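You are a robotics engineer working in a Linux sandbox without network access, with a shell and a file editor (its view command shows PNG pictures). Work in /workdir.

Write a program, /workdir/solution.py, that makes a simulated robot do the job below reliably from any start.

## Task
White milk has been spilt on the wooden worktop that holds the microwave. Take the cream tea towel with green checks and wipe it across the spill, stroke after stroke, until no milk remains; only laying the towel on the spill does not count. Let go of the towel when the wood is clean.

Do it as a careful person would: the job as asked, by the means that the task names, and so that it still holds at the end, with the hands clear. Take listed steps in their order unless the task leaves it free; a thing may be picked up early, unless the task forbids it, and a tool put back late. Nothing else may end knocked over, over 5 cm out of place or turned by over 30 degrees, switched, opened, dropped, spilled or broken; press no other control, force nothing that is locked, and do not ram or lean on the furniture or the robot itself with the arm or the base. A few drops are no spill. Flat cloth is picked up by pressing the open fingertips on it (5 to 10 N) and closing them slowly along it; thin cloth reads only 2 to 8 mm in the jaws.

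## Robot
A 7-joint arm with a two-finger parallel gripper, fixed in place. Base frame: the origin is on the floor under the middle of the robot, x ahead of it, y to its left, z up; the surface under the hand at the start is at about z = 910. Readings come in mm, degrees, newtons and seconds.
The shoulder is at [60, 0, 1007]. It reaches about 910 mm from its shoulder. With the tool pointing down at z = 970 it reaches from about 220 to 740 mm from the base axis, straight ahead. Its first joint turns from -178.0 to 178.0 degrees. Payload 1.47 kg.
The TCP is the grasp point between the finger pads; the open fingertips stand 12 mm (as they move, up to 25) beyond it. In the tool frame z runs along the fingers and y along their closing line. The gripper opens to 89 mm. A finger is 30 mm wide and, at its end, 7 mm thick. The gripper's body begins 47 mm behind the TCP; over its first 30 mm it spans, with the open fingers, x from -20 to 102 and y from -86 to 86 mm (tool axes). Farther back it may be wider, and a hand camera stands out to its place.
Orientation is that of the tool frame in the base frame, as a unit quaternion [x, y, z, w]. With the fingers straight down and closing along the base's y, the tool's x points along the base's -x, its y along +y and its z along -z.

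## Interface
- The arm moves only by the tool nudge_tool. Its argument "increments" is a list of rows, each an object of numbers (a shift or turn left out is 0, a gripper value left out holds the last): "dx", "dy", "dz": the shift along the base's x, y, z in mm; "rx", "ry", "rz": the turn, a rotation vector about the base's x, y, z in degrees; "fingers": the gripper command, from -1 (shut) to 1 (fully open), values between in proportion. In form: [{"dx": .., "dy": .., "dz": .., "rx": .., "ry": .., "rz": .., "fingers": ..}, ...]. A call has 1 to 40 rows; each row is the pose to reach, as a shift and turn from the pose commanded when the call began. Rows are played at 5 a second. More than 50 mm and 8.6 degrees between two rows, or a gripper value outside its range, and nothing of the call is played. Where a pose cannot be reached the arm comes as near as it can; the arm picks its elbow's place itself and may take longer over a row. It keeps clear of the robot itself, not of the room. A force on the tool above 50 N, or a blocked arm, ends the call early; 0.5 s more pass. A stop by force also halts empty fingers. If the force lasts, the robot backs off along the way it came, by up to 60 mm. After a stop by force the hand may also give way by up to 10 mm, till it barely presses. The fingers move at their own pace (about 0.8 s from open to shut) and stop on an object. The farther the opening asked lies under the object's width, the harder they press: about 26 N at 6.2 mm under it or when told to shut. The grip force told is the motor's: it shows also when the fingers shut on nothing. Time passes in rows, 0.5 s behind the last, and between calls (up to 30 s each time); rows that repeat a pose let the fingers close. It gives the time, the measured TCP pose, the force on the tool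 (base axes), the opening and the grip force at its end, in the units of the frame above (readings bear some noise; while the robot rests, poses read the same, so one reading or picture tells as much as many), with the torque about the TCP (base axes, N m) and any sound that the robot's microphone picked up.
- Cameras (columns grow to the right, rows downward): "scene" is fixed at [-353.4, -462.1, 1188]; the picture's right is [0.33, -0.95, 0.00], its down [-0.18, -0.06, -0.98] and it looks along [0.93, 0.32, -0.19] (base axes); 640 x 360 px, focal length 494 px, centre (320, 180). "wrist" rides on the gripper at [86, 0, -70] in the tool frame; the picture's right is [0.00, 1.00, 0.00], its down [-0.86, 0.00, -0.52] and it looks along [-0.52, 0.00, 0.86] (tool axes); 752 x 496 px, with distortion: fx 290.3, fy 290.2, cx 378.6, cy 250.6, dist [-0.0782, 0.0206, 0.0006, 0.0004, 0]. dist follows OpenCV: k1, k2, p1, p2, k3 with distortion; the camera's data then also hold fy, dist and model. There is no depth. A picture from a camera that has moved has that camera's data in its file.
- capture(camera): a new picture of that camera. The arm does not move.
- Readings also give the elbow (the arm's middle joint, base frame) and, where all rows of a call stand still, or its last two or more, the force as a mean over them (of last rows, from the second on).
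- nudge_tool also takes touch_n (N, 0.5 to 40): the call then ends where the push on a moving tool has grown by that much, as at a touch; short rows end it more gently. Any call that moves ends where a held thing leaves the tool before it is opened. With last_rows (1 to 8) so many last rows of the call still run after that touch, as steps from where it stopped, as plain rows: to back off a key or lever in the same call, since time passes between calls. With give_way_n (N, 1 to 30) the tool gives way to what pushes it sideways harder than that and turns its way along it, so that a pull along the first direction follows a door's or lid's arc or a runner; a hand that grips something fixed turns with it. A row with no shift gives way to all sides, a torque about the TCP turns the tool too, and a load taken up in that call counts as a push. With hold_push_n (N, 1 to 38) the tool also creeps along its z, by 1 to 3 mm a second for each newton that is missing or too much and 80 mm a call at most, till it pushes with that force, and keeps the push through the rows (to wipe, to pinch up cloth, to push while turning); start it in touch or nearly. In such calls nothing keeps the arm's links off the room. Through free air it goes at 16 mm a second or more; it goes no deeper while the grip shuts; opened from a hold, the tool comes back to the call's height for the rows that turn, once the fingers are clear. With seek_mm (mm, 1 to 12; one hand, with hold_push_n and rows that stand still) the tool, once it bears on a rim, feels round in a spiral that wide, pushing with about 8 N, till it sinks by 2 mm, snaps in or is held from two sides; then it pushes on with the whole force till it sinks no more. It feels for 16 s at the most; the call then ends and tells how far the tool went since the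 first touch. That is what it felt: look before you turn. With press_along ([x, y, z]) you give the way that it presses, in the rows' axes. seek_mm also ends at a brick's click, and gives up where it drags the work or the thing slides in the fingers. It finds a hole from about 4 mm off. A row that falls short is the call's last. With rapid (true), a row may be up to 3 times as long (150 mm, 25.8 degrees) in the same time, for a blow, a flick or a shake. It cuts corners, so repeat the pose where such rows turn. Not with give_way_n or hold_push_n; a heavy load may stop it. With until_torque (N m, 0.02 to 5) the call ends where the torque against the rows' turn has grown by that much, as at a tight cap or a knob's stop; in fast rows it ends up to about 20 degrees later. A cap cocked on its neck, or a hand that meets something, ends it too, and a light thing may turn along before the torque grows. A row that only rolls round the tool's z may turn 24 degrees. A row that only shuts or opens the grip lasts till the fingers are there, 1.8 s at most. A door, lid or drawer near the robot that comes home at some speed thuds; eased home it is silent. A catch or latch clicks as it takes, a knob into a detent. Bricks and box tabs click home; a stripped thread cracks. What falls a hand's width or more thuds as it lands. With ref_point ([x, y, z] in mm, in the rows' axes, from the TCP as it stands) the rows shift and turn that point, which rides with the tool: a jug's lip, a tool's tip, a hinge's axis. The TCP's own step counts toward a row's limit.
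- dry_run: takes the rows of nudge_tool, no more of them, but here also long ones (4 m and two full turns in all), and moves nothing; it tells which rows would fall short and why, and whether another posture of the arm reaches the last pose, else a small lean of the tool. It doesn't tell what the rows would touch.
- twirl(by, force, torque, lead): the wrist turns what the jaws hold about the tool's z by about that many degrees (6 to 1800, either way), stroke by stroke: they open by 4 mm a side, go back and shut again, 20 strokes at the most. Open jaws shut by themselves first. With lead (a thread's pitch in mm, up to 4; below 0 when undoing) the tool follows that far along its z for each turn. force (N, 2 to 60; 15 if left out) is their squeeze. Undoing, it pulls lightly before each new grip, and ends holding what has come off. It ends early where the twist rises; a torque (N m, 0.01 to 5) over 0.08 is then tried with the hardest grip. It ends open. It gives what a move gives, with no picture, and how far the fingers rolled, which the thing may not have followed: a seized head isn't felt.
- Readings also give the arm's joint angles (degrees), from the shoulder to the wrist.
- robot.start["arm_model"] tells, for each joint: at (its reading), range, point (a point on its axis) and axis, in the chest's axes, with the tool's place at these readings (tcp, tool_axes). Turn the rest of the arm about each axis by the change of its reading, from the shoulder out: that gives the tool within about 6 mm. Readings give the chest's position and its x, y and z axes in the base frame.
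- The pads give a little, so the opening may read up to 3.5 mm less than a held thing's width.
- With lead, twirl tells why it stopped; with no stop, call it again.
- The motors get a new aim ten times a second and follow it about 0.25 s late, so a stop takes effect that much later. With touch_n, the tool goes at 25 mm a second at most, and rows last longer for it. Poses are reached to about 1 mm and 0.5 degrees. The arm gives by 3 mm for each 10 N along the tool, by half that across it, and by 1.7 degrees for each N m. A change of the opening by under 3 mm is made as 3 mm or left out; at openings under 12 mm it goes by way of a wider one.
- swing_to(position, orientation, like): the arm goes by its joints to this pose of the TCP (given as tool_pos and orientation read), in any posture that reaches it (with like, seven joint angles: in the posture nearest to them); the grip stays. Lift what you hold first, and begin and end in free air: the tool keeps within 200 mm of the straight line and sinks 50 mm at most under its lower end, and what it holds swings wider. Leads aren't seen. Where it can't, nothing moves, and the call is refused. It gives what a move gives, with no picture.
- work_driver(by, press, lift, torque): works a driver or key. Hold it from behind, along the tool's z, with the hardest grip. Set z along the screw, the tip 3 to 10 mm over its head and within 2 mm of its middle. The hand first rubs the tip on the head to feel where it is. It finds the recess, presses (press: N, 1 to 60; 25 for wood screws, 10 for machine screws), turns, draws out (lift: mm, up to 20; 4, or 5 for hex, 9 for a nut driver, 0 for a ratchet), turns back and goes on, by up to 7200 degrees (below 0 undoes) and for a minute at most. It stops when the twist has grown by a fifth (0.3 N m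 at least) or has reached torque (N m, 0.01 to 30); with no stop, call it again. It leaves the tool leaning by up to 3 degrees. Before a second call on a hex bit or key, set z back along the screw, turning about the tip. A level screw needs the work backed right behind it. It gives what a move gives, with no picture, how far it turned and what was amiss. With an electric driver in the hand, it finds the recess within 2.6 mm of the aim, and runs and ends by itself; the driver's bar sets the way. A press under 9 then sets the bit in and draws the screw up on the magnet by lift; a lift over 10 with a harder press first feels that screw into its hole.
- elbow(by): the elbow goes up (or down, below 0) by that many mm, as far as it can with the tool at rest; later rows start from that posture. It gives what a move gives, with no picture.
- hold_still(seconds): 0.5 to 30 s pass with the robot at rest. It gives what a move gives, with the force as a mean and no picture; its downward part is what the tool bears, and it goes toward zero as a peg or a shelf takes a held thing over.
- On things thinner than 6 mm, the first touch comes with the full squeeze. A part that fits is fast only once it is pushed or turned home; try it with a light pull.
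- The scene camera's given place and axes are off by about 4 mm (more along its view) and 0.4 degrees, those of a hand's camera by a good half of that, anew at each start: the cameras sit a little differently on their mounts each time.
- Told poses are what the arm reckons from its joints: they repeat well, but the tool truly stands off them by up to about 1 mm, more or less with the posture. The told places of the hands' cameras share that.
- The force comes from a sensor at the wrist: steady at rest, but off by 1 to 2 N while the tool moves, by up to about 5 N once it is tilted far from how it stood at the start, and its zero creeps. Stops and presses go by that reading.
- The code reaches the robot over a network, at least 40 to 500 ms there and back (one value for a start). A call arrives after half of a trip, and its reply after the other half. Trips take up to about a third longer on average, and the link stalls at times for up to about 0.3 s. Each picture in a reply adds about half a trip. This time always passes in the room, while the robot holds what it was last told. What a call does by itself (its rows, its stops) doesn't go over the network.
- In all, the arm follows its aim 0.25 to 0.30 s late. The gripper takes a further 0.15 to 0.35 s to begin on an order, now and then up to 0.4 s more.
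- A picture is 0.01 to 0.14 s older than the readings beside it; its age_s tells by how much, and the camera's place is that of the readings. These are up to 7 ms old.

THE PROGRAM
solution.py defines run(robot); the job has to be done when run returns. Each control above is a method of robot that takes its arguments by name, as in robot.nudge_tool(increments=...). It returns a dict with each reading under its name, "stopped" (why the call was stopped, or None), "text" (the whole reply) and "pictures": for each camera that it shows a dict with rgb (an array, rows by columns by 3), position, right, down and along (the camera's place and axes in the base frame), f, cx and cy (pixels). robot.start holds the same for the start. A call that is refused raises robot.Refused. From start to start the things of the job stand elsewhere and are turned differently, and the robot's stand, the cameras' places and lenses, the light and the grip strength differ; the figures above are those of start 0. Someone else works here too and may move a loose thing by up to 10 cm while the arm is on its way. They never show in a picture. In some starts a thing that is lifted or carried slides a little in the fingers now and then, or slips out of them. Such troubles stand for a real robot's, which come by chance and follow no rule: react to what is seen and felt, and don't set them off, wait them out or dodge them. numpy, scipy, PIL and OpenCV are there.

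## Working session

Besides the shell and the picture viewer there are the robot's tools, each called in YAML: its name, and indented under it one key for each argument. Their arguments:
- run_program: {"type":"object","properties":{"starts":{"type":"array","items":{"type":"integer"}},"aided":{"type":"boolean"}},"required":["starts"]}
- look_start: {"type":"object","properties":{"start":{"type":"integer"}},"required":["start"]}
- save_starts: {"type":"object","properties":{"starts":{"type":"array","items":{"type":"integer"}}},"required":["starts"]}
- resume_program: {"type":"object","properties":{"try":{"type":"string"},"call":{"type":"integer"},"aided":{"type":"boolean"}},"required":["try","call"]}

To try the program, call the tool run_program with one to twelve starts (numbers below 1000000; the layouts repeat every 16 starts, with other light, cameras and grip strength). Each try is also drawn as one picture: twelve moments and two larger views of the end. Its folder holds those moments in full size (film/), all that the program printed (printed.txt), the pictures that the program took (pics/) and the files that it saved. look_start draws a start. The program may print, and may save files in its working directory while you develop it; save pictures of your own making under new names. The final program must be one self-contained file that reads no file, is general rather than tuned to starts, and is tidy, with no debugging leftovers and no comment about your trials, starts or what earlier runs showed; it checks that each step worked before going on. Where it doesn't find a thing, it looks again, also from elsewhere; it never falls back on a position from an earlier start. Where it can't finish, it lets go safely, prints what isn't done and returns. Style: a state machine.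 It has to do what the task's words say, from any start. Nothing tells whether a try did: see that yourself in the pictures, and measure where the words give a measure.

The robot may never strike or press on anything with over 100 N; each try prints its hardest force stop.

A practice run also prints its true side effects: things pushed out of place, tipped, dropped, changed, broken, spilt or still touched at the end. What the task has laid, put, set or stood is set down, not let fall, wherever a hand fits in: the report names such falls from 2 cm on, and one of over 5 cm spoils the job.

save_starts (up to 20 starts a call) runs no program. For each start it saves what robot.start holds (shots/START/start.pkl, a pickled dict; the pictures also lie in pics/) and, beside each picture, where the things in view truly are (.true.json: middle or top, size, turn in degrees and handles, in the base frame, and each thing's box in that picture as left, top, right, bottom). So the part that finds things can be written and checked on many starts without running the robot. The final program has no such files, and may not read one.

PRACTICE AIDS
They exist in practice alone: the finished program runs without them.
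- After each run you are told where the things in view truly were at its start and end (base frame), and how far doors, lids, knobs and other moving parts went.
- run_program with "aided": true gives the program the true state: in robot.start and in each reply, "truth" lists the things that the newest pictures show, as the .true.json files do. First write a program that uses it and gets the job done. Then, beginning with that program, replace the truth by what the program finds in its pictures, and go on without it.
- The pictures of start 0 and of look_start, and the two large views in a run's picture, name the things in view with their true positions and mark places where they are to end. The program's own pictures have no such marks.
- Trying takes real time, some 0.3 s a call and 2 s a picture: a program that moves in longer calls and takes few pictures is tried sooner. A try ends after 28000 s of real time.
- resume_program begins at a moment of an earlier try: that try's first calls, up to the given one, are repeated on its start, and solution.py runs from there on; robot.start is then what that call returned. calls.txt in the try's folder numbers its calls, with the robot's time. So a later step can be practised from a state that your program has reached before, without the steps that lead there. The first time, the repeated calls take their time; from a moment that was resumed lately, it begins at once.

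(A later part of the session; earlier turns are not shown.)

View /workdir/v/m0.png

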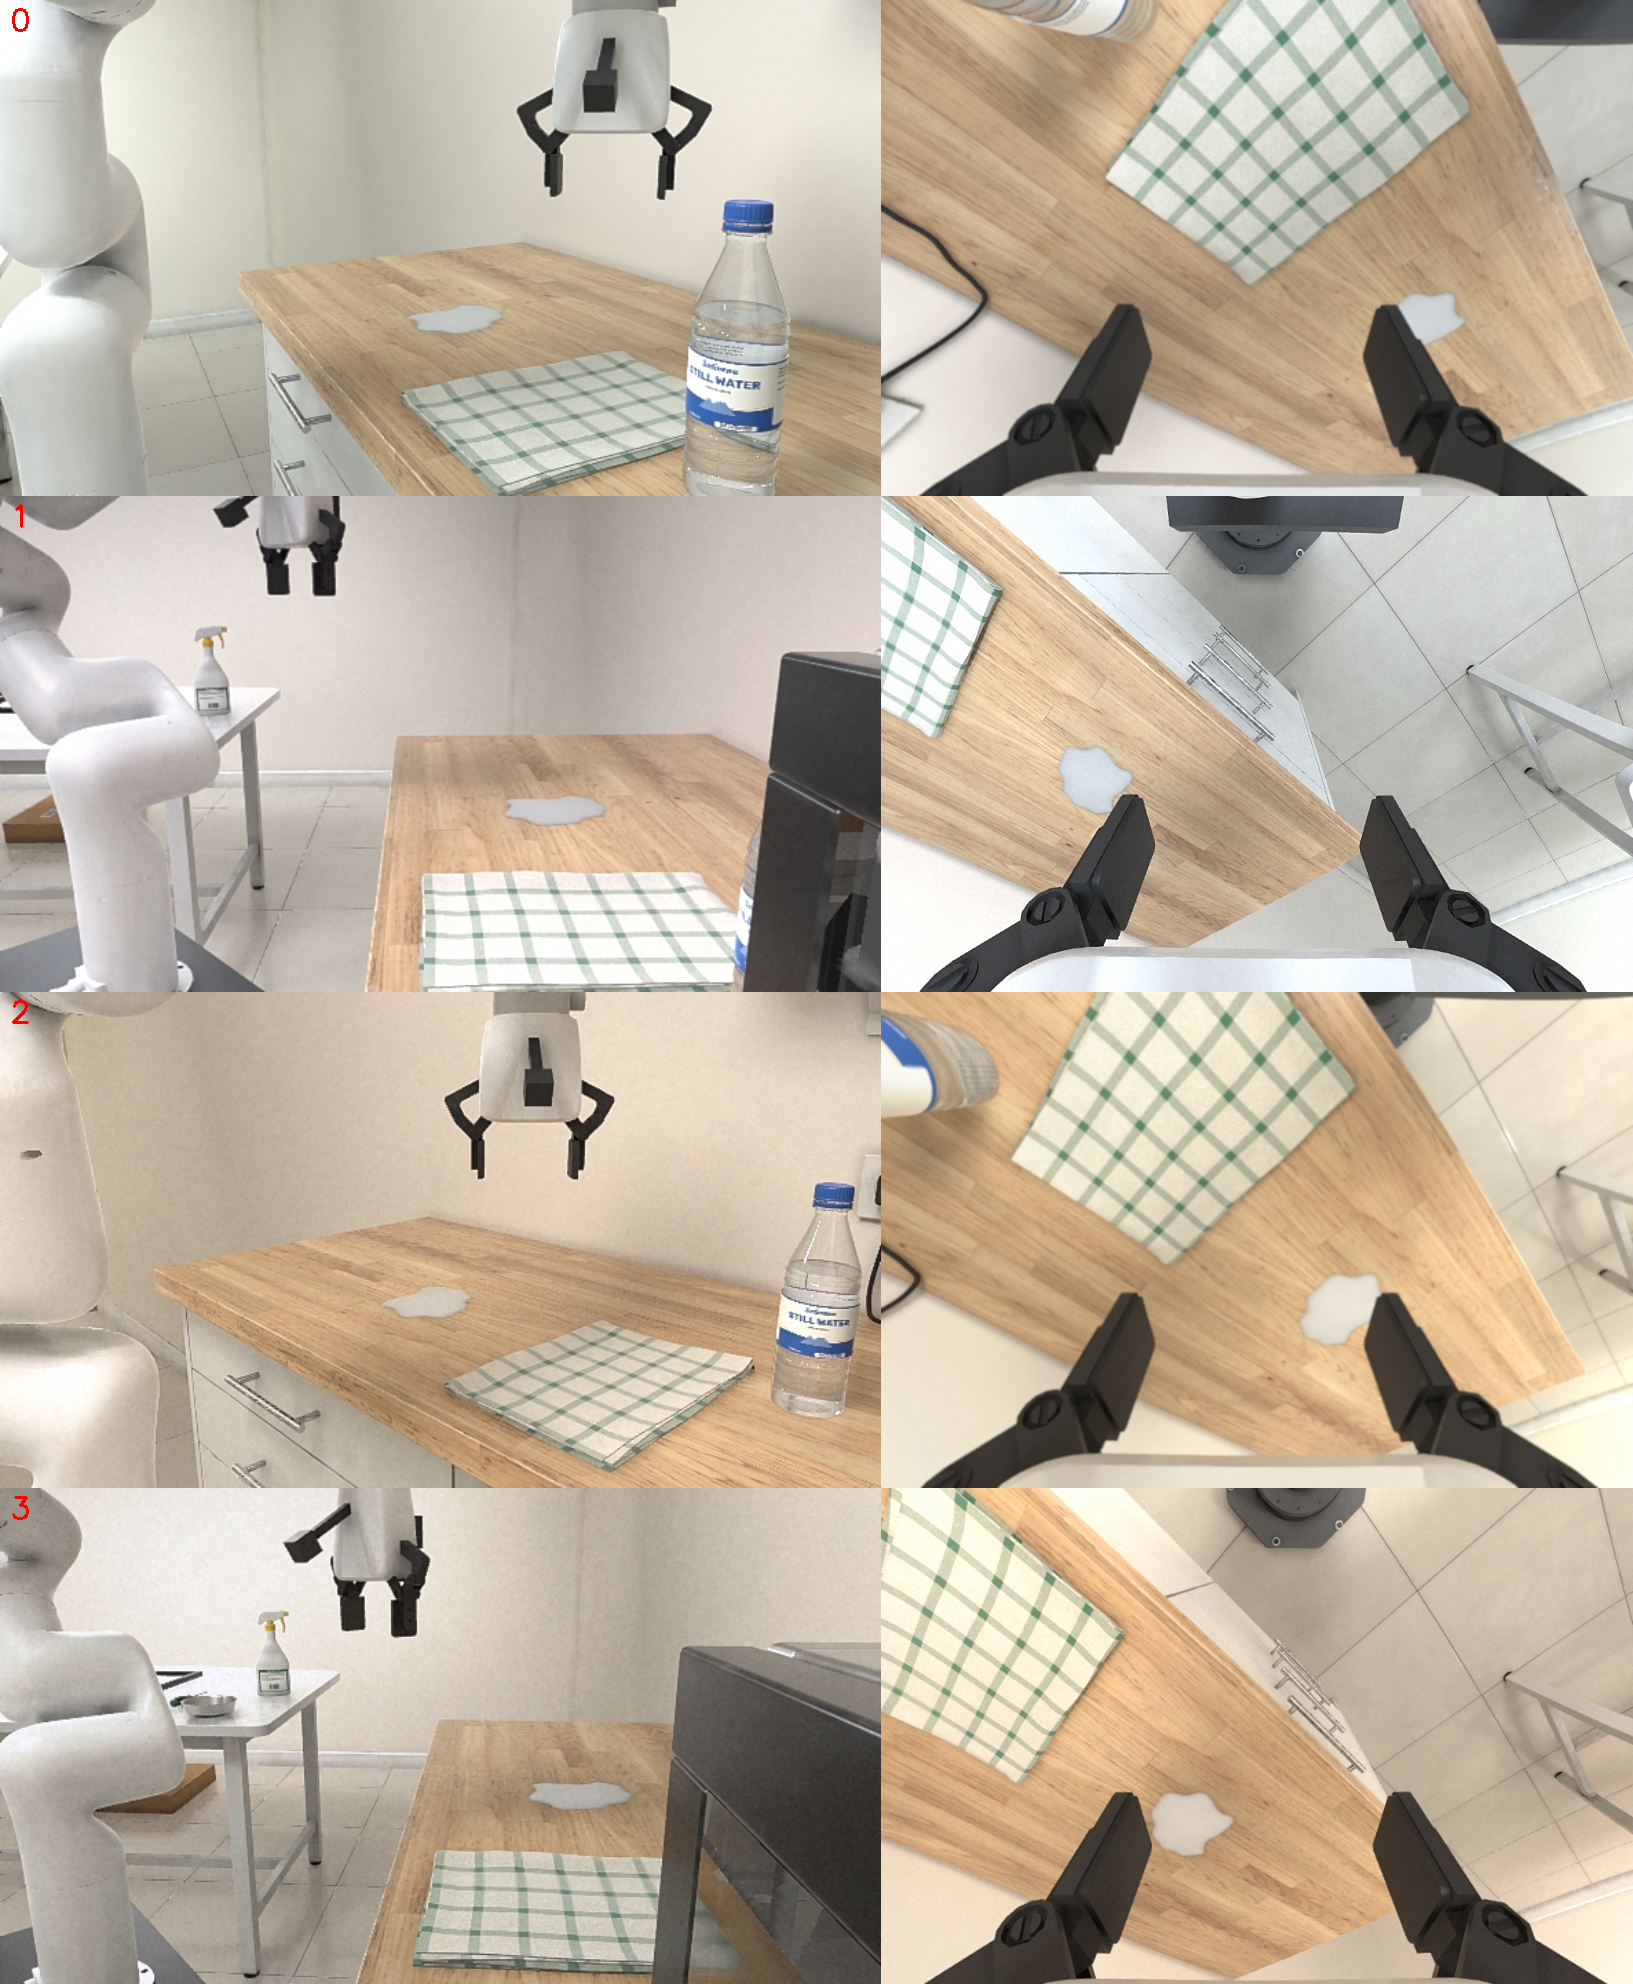

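View /workdir/v/m1.png

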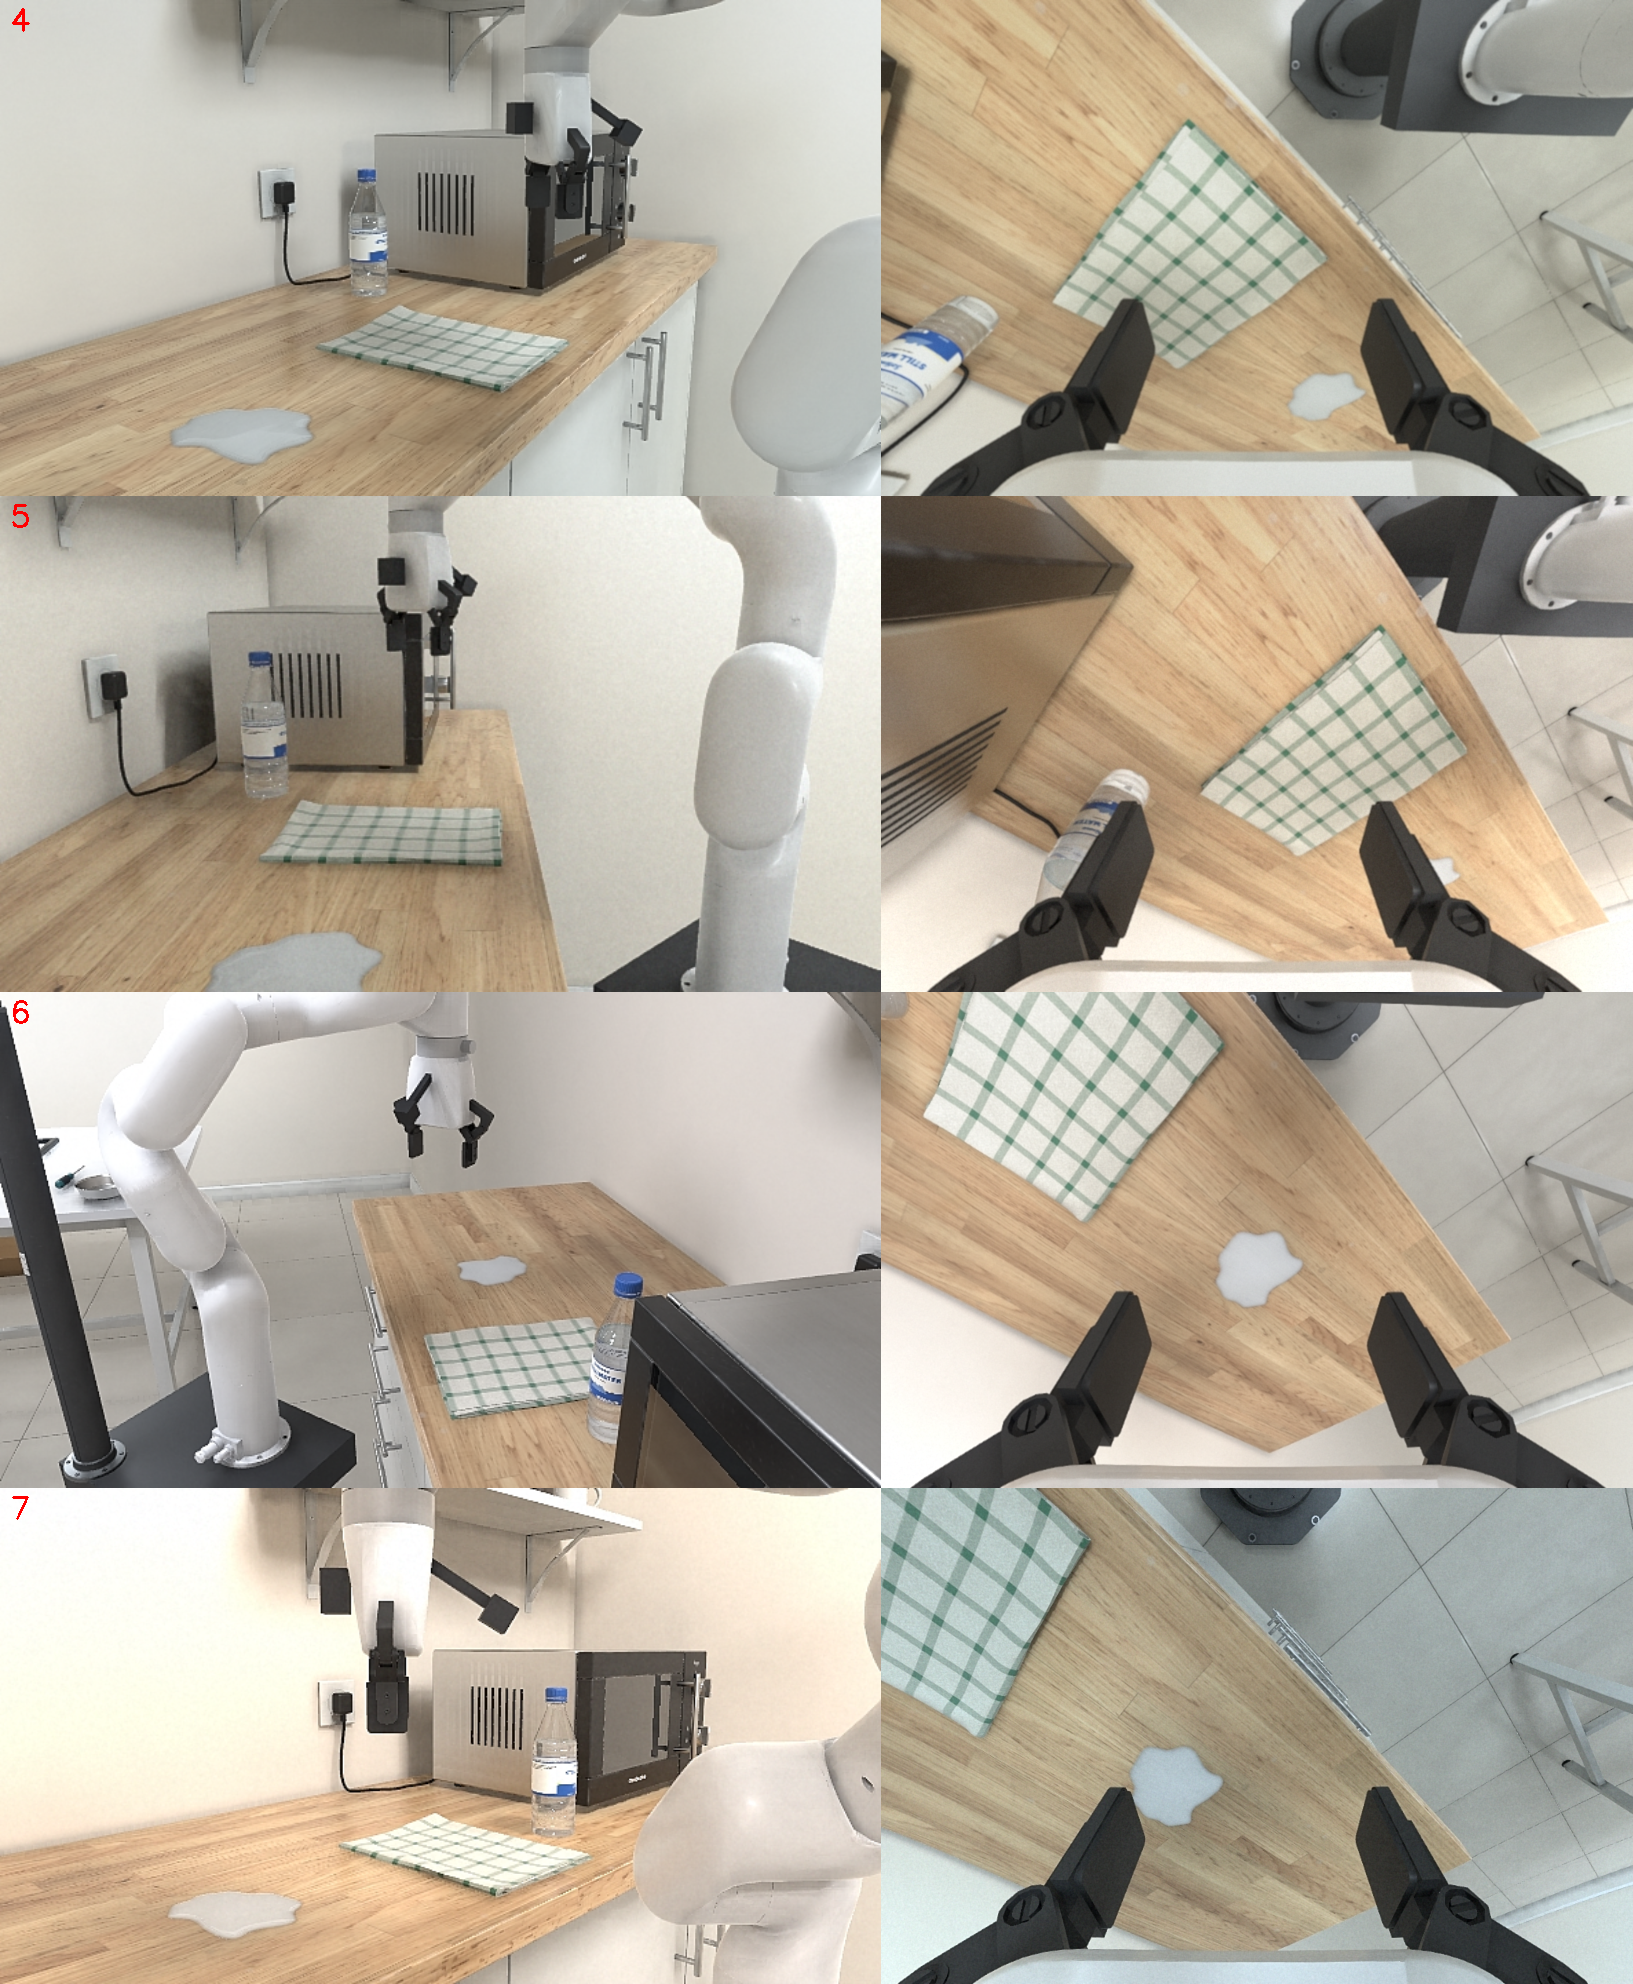

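View /workdir/v/m2.png

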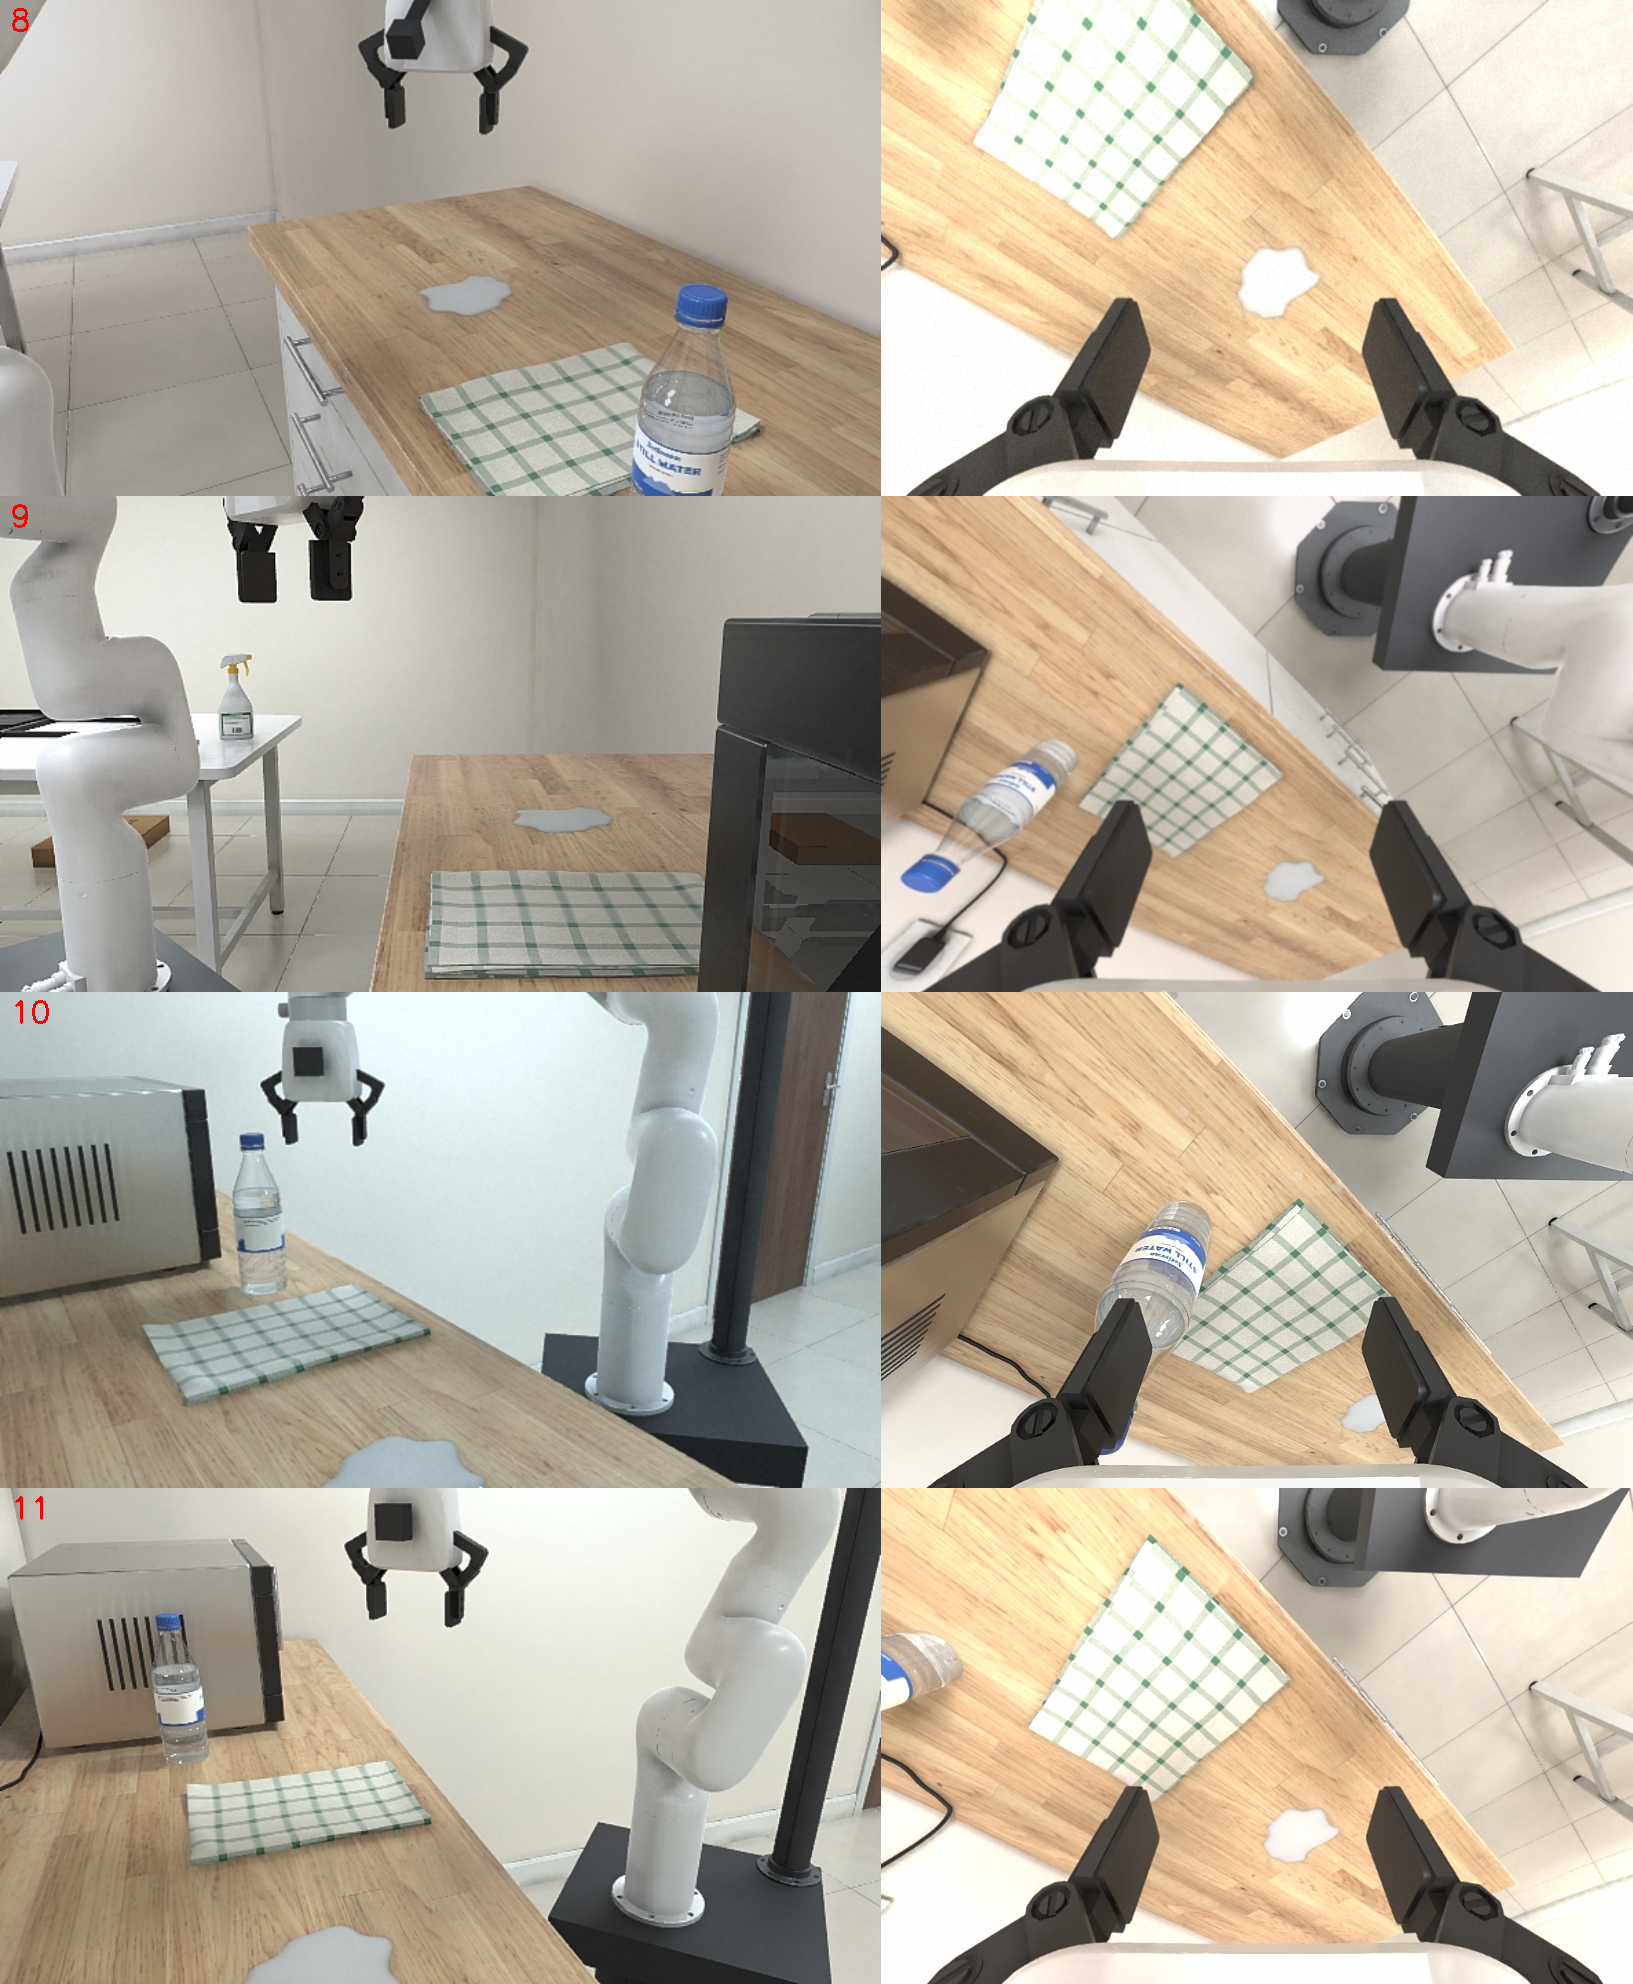

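View /workdir/v/m3.png

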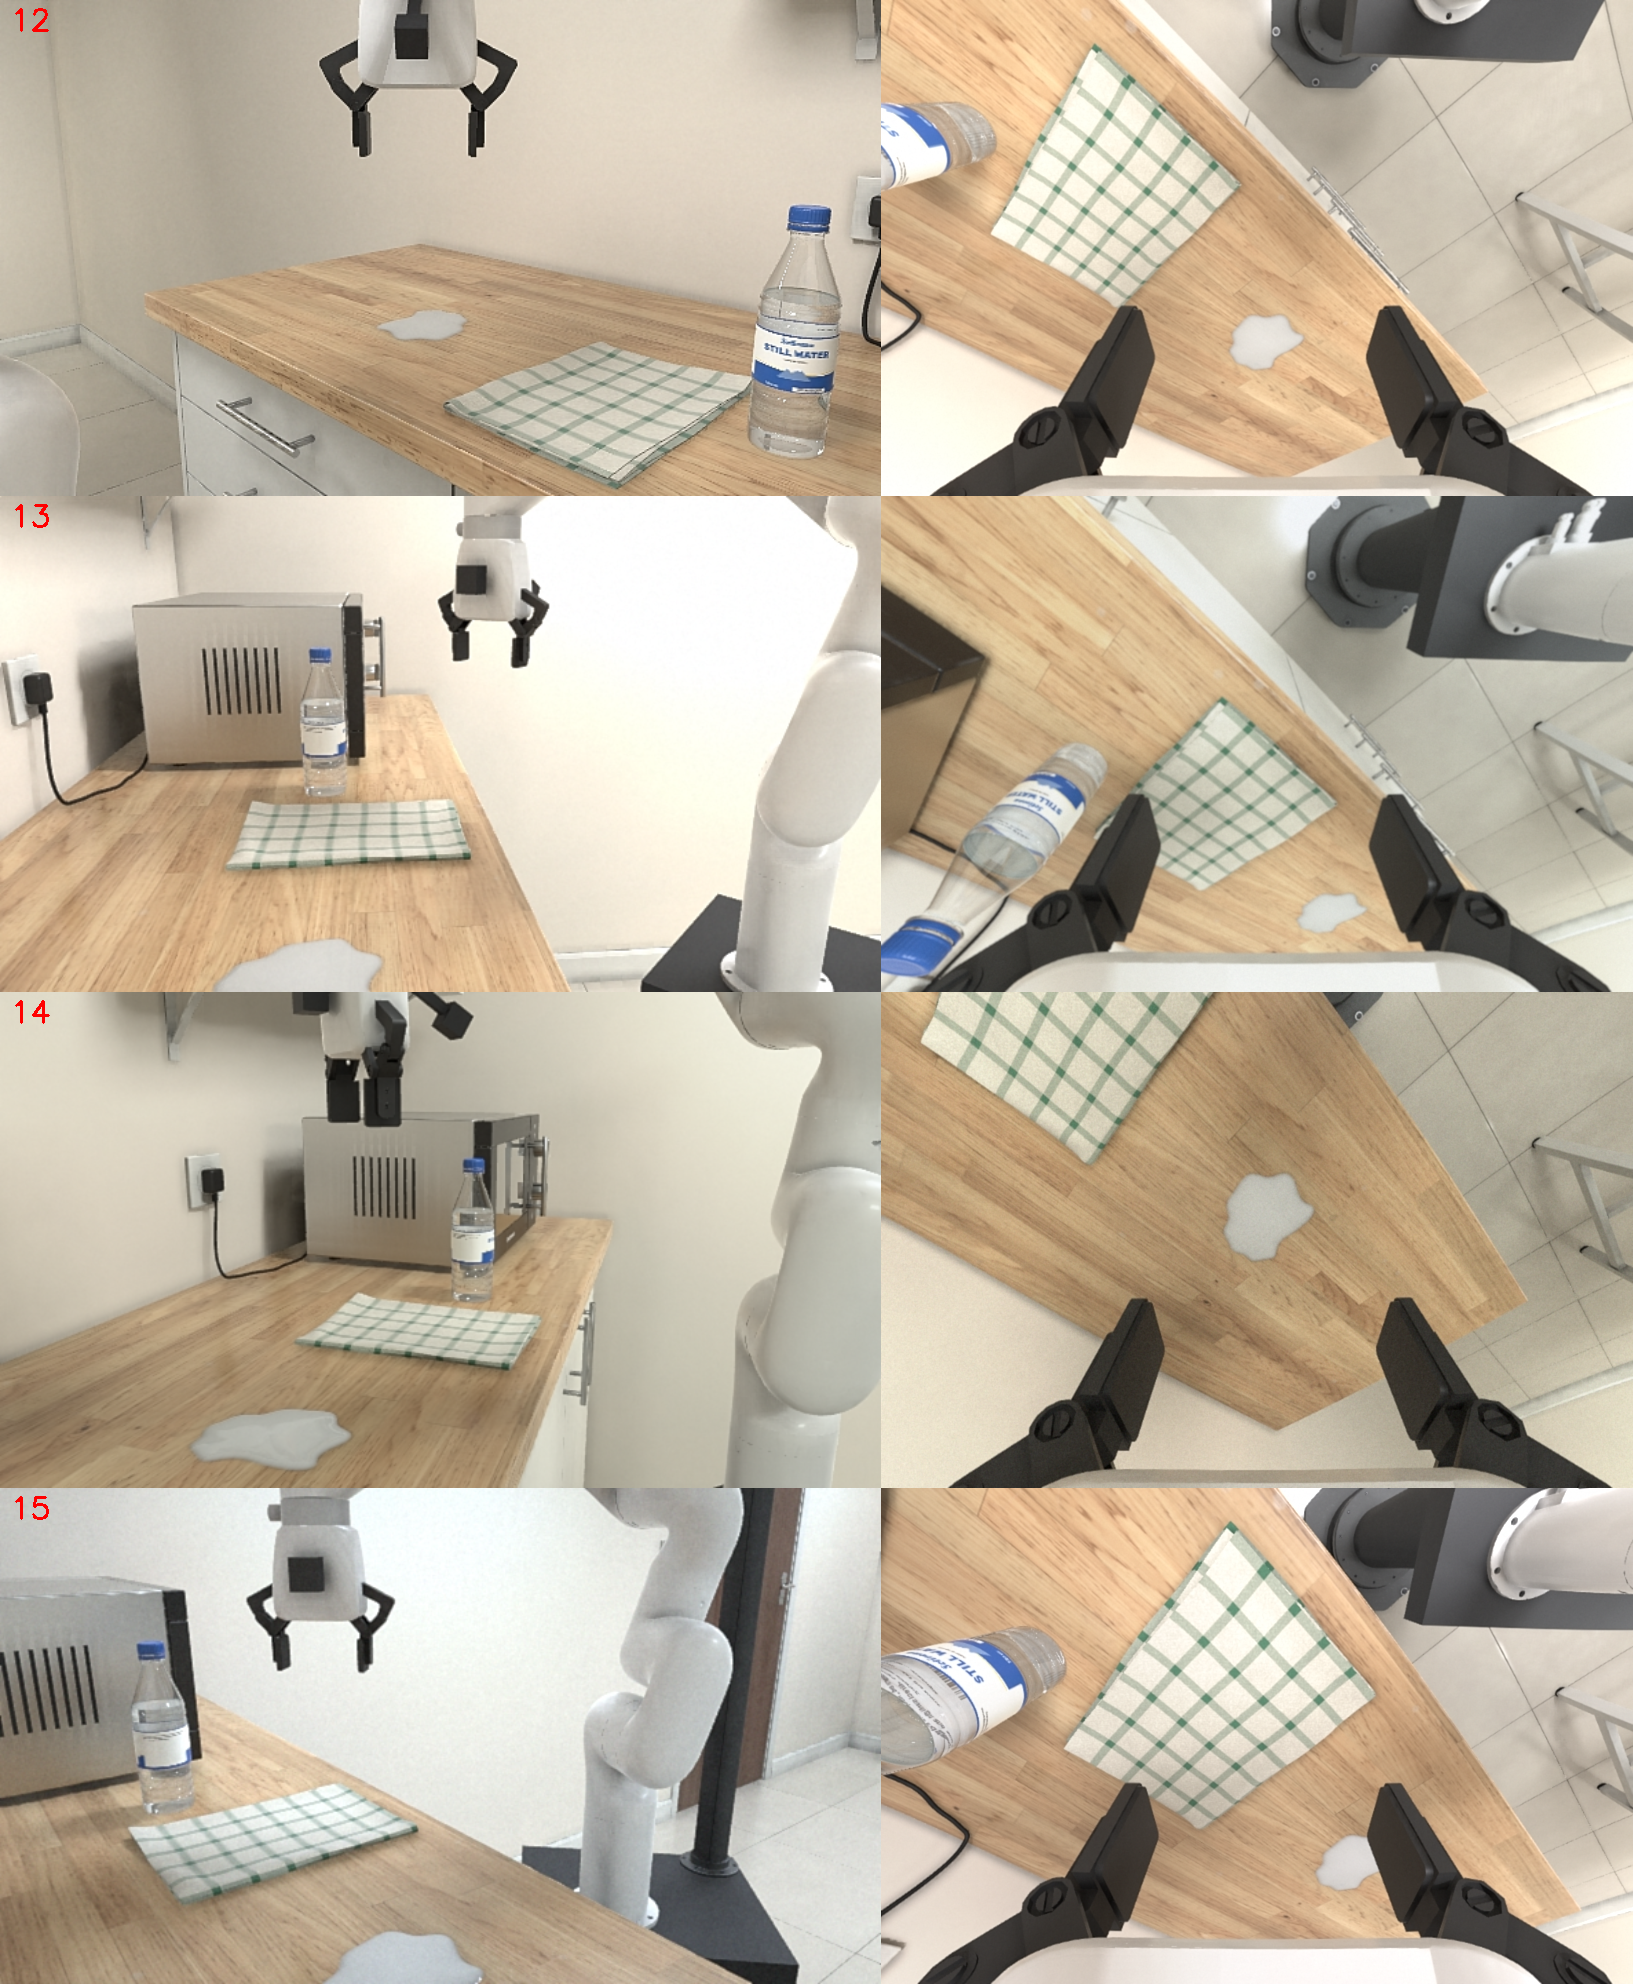

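```bash
cd /workdir; cat > geo.py <<'E'
import cv2,numpy as np,pickle,json
def project(p,P):
    d=np.asarray(P,float)-np.asarray(p['position'])
    z=d@np.asarray(p['along']);zz=np.maximum(z,1e-3)
    x=d@np.asarray(p['right'])/zz;y=d@np.asarray(p['down'])/zz
    r2=x*x+y*y
    ok=(z>1)&(r2<4)
    if 'dist' in p:
        k1,k2,p1,p2,k3=p['dist'];g=1+k1*r2+k2*r2**2+k3*r2**3
        x,y=x*g+2*p1*x*y+p2*(r2+2*x*x),y*g+p1*(r2+2*y*y)+2*p2*x*y
    return np.where(ok,p['f']*x+p['cx'],-1),np.where(ok,p.get('fy',p['f'])*y+p['cy'],-1)
def ortho(p,z=910,res=2,x0=-100,x1=1100,y0=-900,y1=300):
    X,Y=np.meshgrid(np.arange(x0,x1,res),np.arange(y1,y0,-res))
    u,v=project(p,np.dstack([X,Y,np.full(X.shape,z)]))
    return cv2.remap(np.ascontiguousarray(p['rgb'][...,::-1]),u.astype('f'),v.astype('f'),cv2.INTER_LINEAR)
def load(path):
    p=json.load(open(path[:-4]+'.json'));p['rgb']=cv2.imread(path)[...,::-1].copy()
    for k in ['position','right','down','along']:p[k]=np.array(p[k])
    return p
E
python3 -c "
from geo import *
ims=[]
for i in [0,1,4,6,9,14]:
    d=pickle.load(open(f'shots/{i}/start.pkl','rb'))
    o=ortho(d['pictures']['wrist'])
    for k in range(0,600,50):
        cv2.line(o,(k,0),(k,600),(128,128,128),1);cv2.line(o,(0,k),(600,k),(128,128,128),1)
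        cv2.putText(o,str(-100+2*k),(k,10),0,.35,(0,0,255));cv2.putText(o,str(300-2*k),(0,k),0,.35,(0,0,255))
    ims.append(o)
cv2.imwrite('v/o.png',np.vstack([np.hstack(ims[:3]),np.hstack(ims[3:])]))
for i in range(16):
    d=pickle.load(open(f'shots/{i}/start.pkl','rb'));p=d['pictures']['wrist']
    print(i,p['position']-d['tool_pos'],p['along'],p['f'],p['cx'],p['cy'],p['dist'],d['pictures']['scene']['f'],d['pictures']['scene'].get('dist'))
"
```

```text
0 [-84.8   1.4  69.8] [ 0.518  -0.0012 -0.8554] 290.3 378.6 250.6 [-0.0782  0.0206  0.0006  0.0004  0.    ] 494.5 None
1 [-85.    1.   69.9] [ 0.5202  0.0039 -0.854 ] 290.3 378.6 250.6 [-0.0782  0.0206  0.0006  0.0004  0.    ] 494.5 None
2 [-84.3   0.8  70.3] [ 0.515   0.0015 -0.8572] 290.3 378.6 250.6 [-0.0782  0.0206  0.0006  0.0004  0.    ] 494.5 None
3 [-85.6   1.8  69.8] [ 0.517  -0.001  -0.8559] 290.3 378.6 250.6 [-0.0782  0.0206  0.0006  0.0004  0.    ] 494.5 None
4 [-85.7  -1.4  70. ] [ 0.517   0.002  -0.8559] 290.3 378.6 250.6 [-0.0782  0.0206  0.0006  0.0004  0.    ] 494.5 None
5 [-84.2  -0.9  70.1] [ 0.5165  0.001  -0.8564] 290.3 378.6 250.6 [-0.0782  0.0206  0.0006  0.0004  0.    ] 494.5 None
6 [-86.3   1.6  70.3] [ 5.188e-01 -2.000e-04 -8.549e-01] 290.3 378.6 250.6 [-0.0782  0.0206  0.0006  0.0004  0.    ] 494.5 None
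7 [-85.    1.2  70.3] [ 5.182e-01  6.000e-04 -8.552e-01] 290.3 378.6 250.6 [-0.0782  0.0206  0.0006  0.0004  0.    ] 494.5 None
8 [-86.2  -1.1  70.2] [ 5.174e-01  8.000e-04 -8.558e-01] 290.3 378.6 250.6 [-0.0782  0.0206  0.0006  0.0004  0.    ] 494.5 None
9 [-86.3  -1.2  69.9] [ 0.5186 -0.001  -0.855 ] 290.3 378.6 250.6 [-0.0782  0.0206  0.0006  0.0004  0.    ] 494.5 None
10 [-84.6  -0.7  70.4] [ 5.167e-01 -7.000e-04 -8.561e-01] 290.3 378.6 250.6 [-0.0782  0.0206  0.0006  0.0004  0.    ] 494.5 None
11 [-85.5   1.2  70. ] [ 5.182e-01 -3.000e-04 -8.552e-01] 290.3 378.6 250.6 [-0.0782  0.0206  0.0006  0.0004  0.    ] 494.5 None
12 [-85.6   1.4  70.1] [ 0.5168  0.002  -0.8561] 290.3 378.6 250.6 [-0.0782  0.0206  0.0006  0.0004  0.    ] 494.5 None
13 [-86.4   0.3  69.9] [ 0.5179  0.001  -0.8555] 290.3 378.6 250.6 [-0.0782  0.0206  0.0006  0.0004  0.    ] 494.5 None
14 [-85.7  -1.4  70. ] [ 0.5165  0.0012 -0.8564] 290.3 378.6 250.6 [-0.0782  0.0206  0.0006  0.0004  0.    ] 494.5 None
15 [-84.7   0.7  70.1] [ 5.179e-01 -6.000e-04 -8.554e-01] 290.3 378.6 250.6 [-0.0782  0.0206  0.0006  0.0004  0.    ] 494.5 None
```

View /workdir/v/o.png

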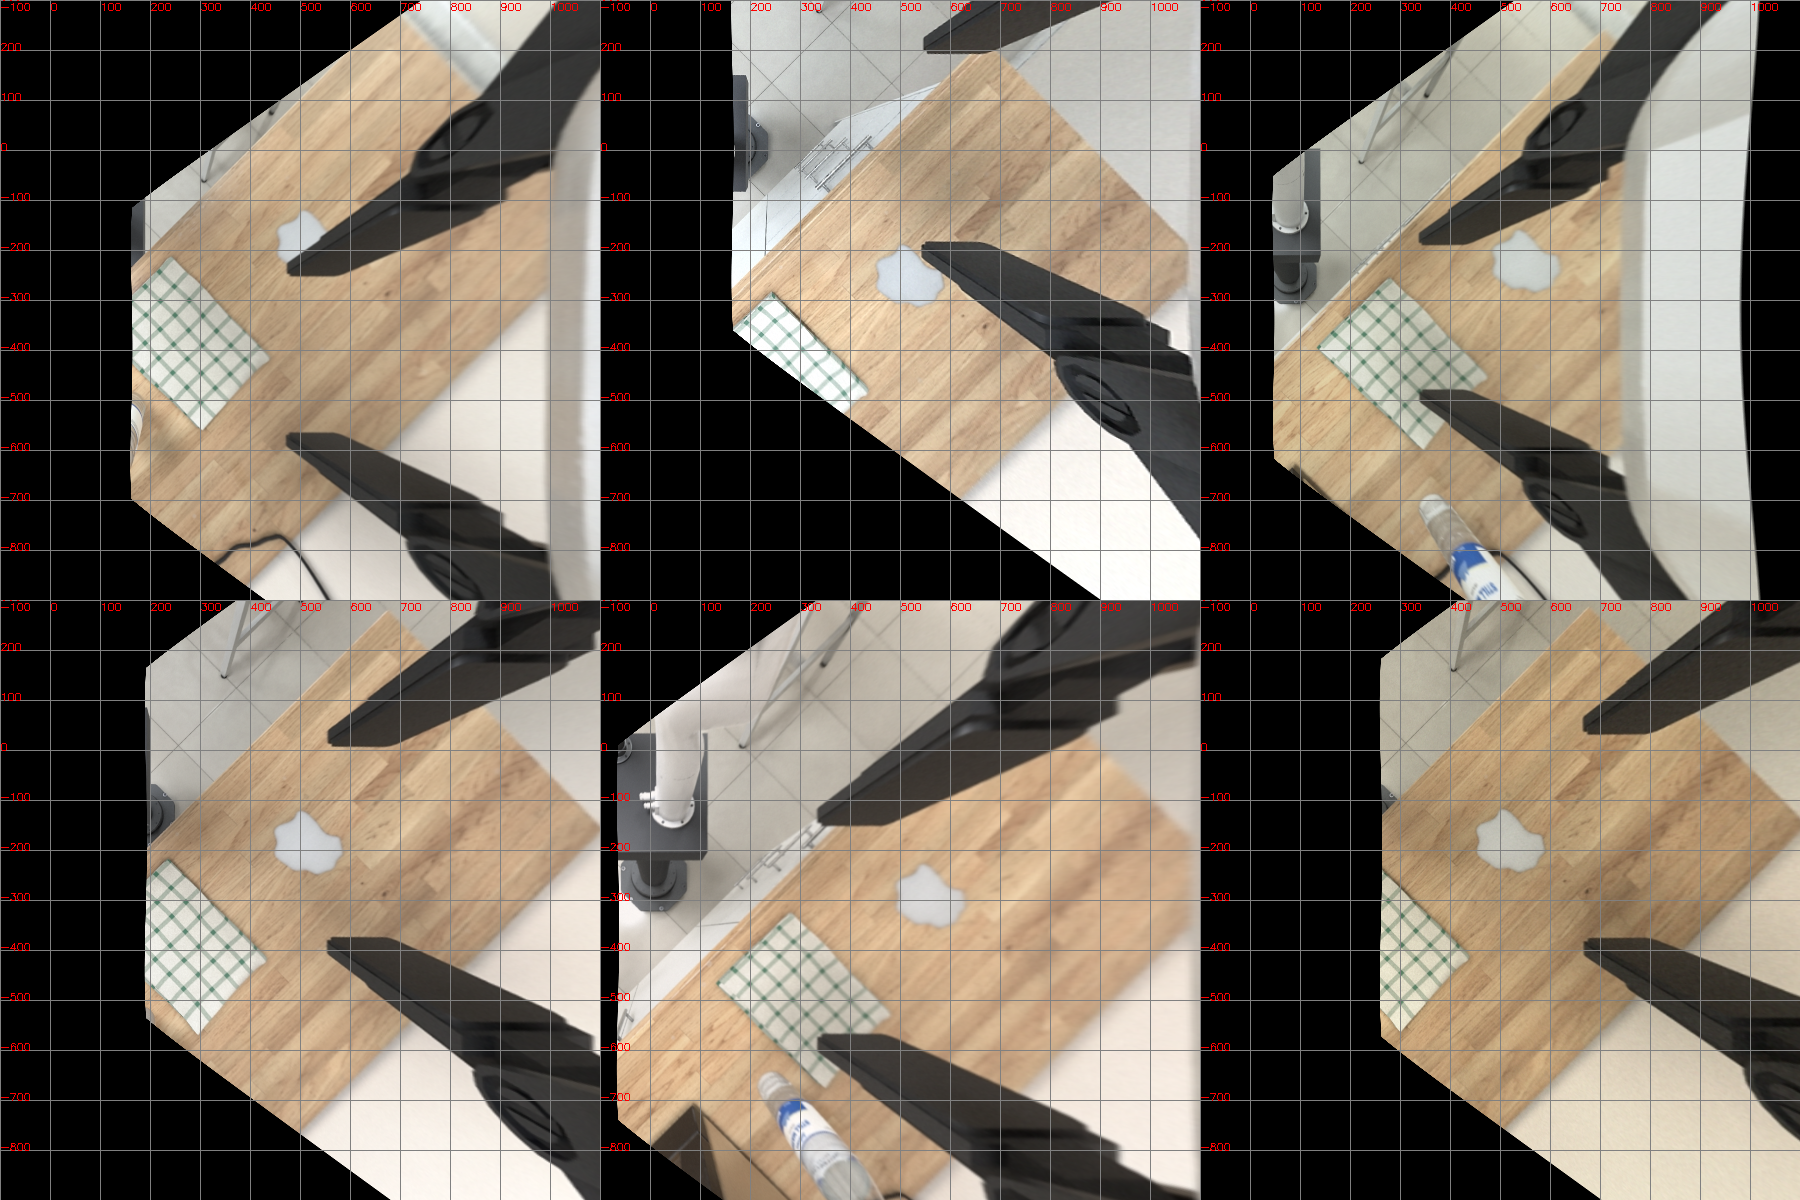

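```bash
cd /workdir; cat > exp_base.py <<'E'
import numpy as np, time
from scipy.spatial.transform import Rotation as R
class A:
    def __init__(s,robot):
        s.r=robot; s.last=robot.start; s.t=time.time()
    @property
    def pos(s): return np.array(s.last['tool_pos'])
    def call(s,rows,tag='',**k):
        s.last=s.r.nudge_tool(increments=rows,**k)
        l=s.last
        print(tag,'t',l['clock'],l['tool_pos'],l['orientation'],'F',l['contact_force'],'T',l['torque'],'w',l['gripper_width'],l['grasp_force'],'stop',l['stopped'],list(l.get('pictures',{})),l['joint angles'],'real %.0f'%(time.time()-s.t))
        return l
    def move(s,p,yaw=None,step=35,tag='move',fingers=None,**k):
        d=np.array(p,float)-s.pos
        rv=np.zeros(3)
        if yaw is not None:
            rv=(R.from_euler('z',yaw,degrees=True)*R.from_quat([0,1,0,0])*R.from_quat(s.last['orientation']).inv()).as_rotvec(degrees=True)
        n=int(max(1,np.ceil(np.linalg.norm(d)/step),np.ceil(np.linalg.norm(rv)/7)))
        rows=[dict(zip(['dx','dy','dz','rx','ry','rz'],map(float,np.r_[d,rv]*i/n))) for i in range(1,n+1)]
        if fingers is not None: rows[0]['fingers']=fingers
        return s.call(rows,tag,**k)
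    def look(s,*c):
        for x in c or ('scene','wrist'):
            r=s.r.capture(camera=x)
        return r
E
cat exp_base.py > solution.py; cat >> solution.py <<'E'
def run(robot):
    a=A(robot)
    print(robot.start.get('truth'))
    a.move(a.pos+[0,0,150],0)
    print(a.last['text'])
    a.move([330,-300,1300],0); r=a.look('wrist'); print(r['text'])
    c=np.array([280,-371.])
    a.move([*c,1200],0)
    a.move([*c,960],0)
    a.move([*c,910],step=4,touch_n=4,tag='touch')
    print(a.last['text'])
    a.look()
    a.call([{}]*3+[{'fingers':float(f)} for f in np.linspace(1,-1,16)]+[{}]*3,'pinch',hold_push_n=7)
    print(a.last['text'])
    a.look()
    a.move(a.pos+[0,0,60],step=15); a.look()
    a.move(a.pos+[20,20,140],step=20); r=a.look()
    print(r.get('truth'))
    print(robot.hold_still(seconds=1)['text'])
E
```

```text
(no output)
```

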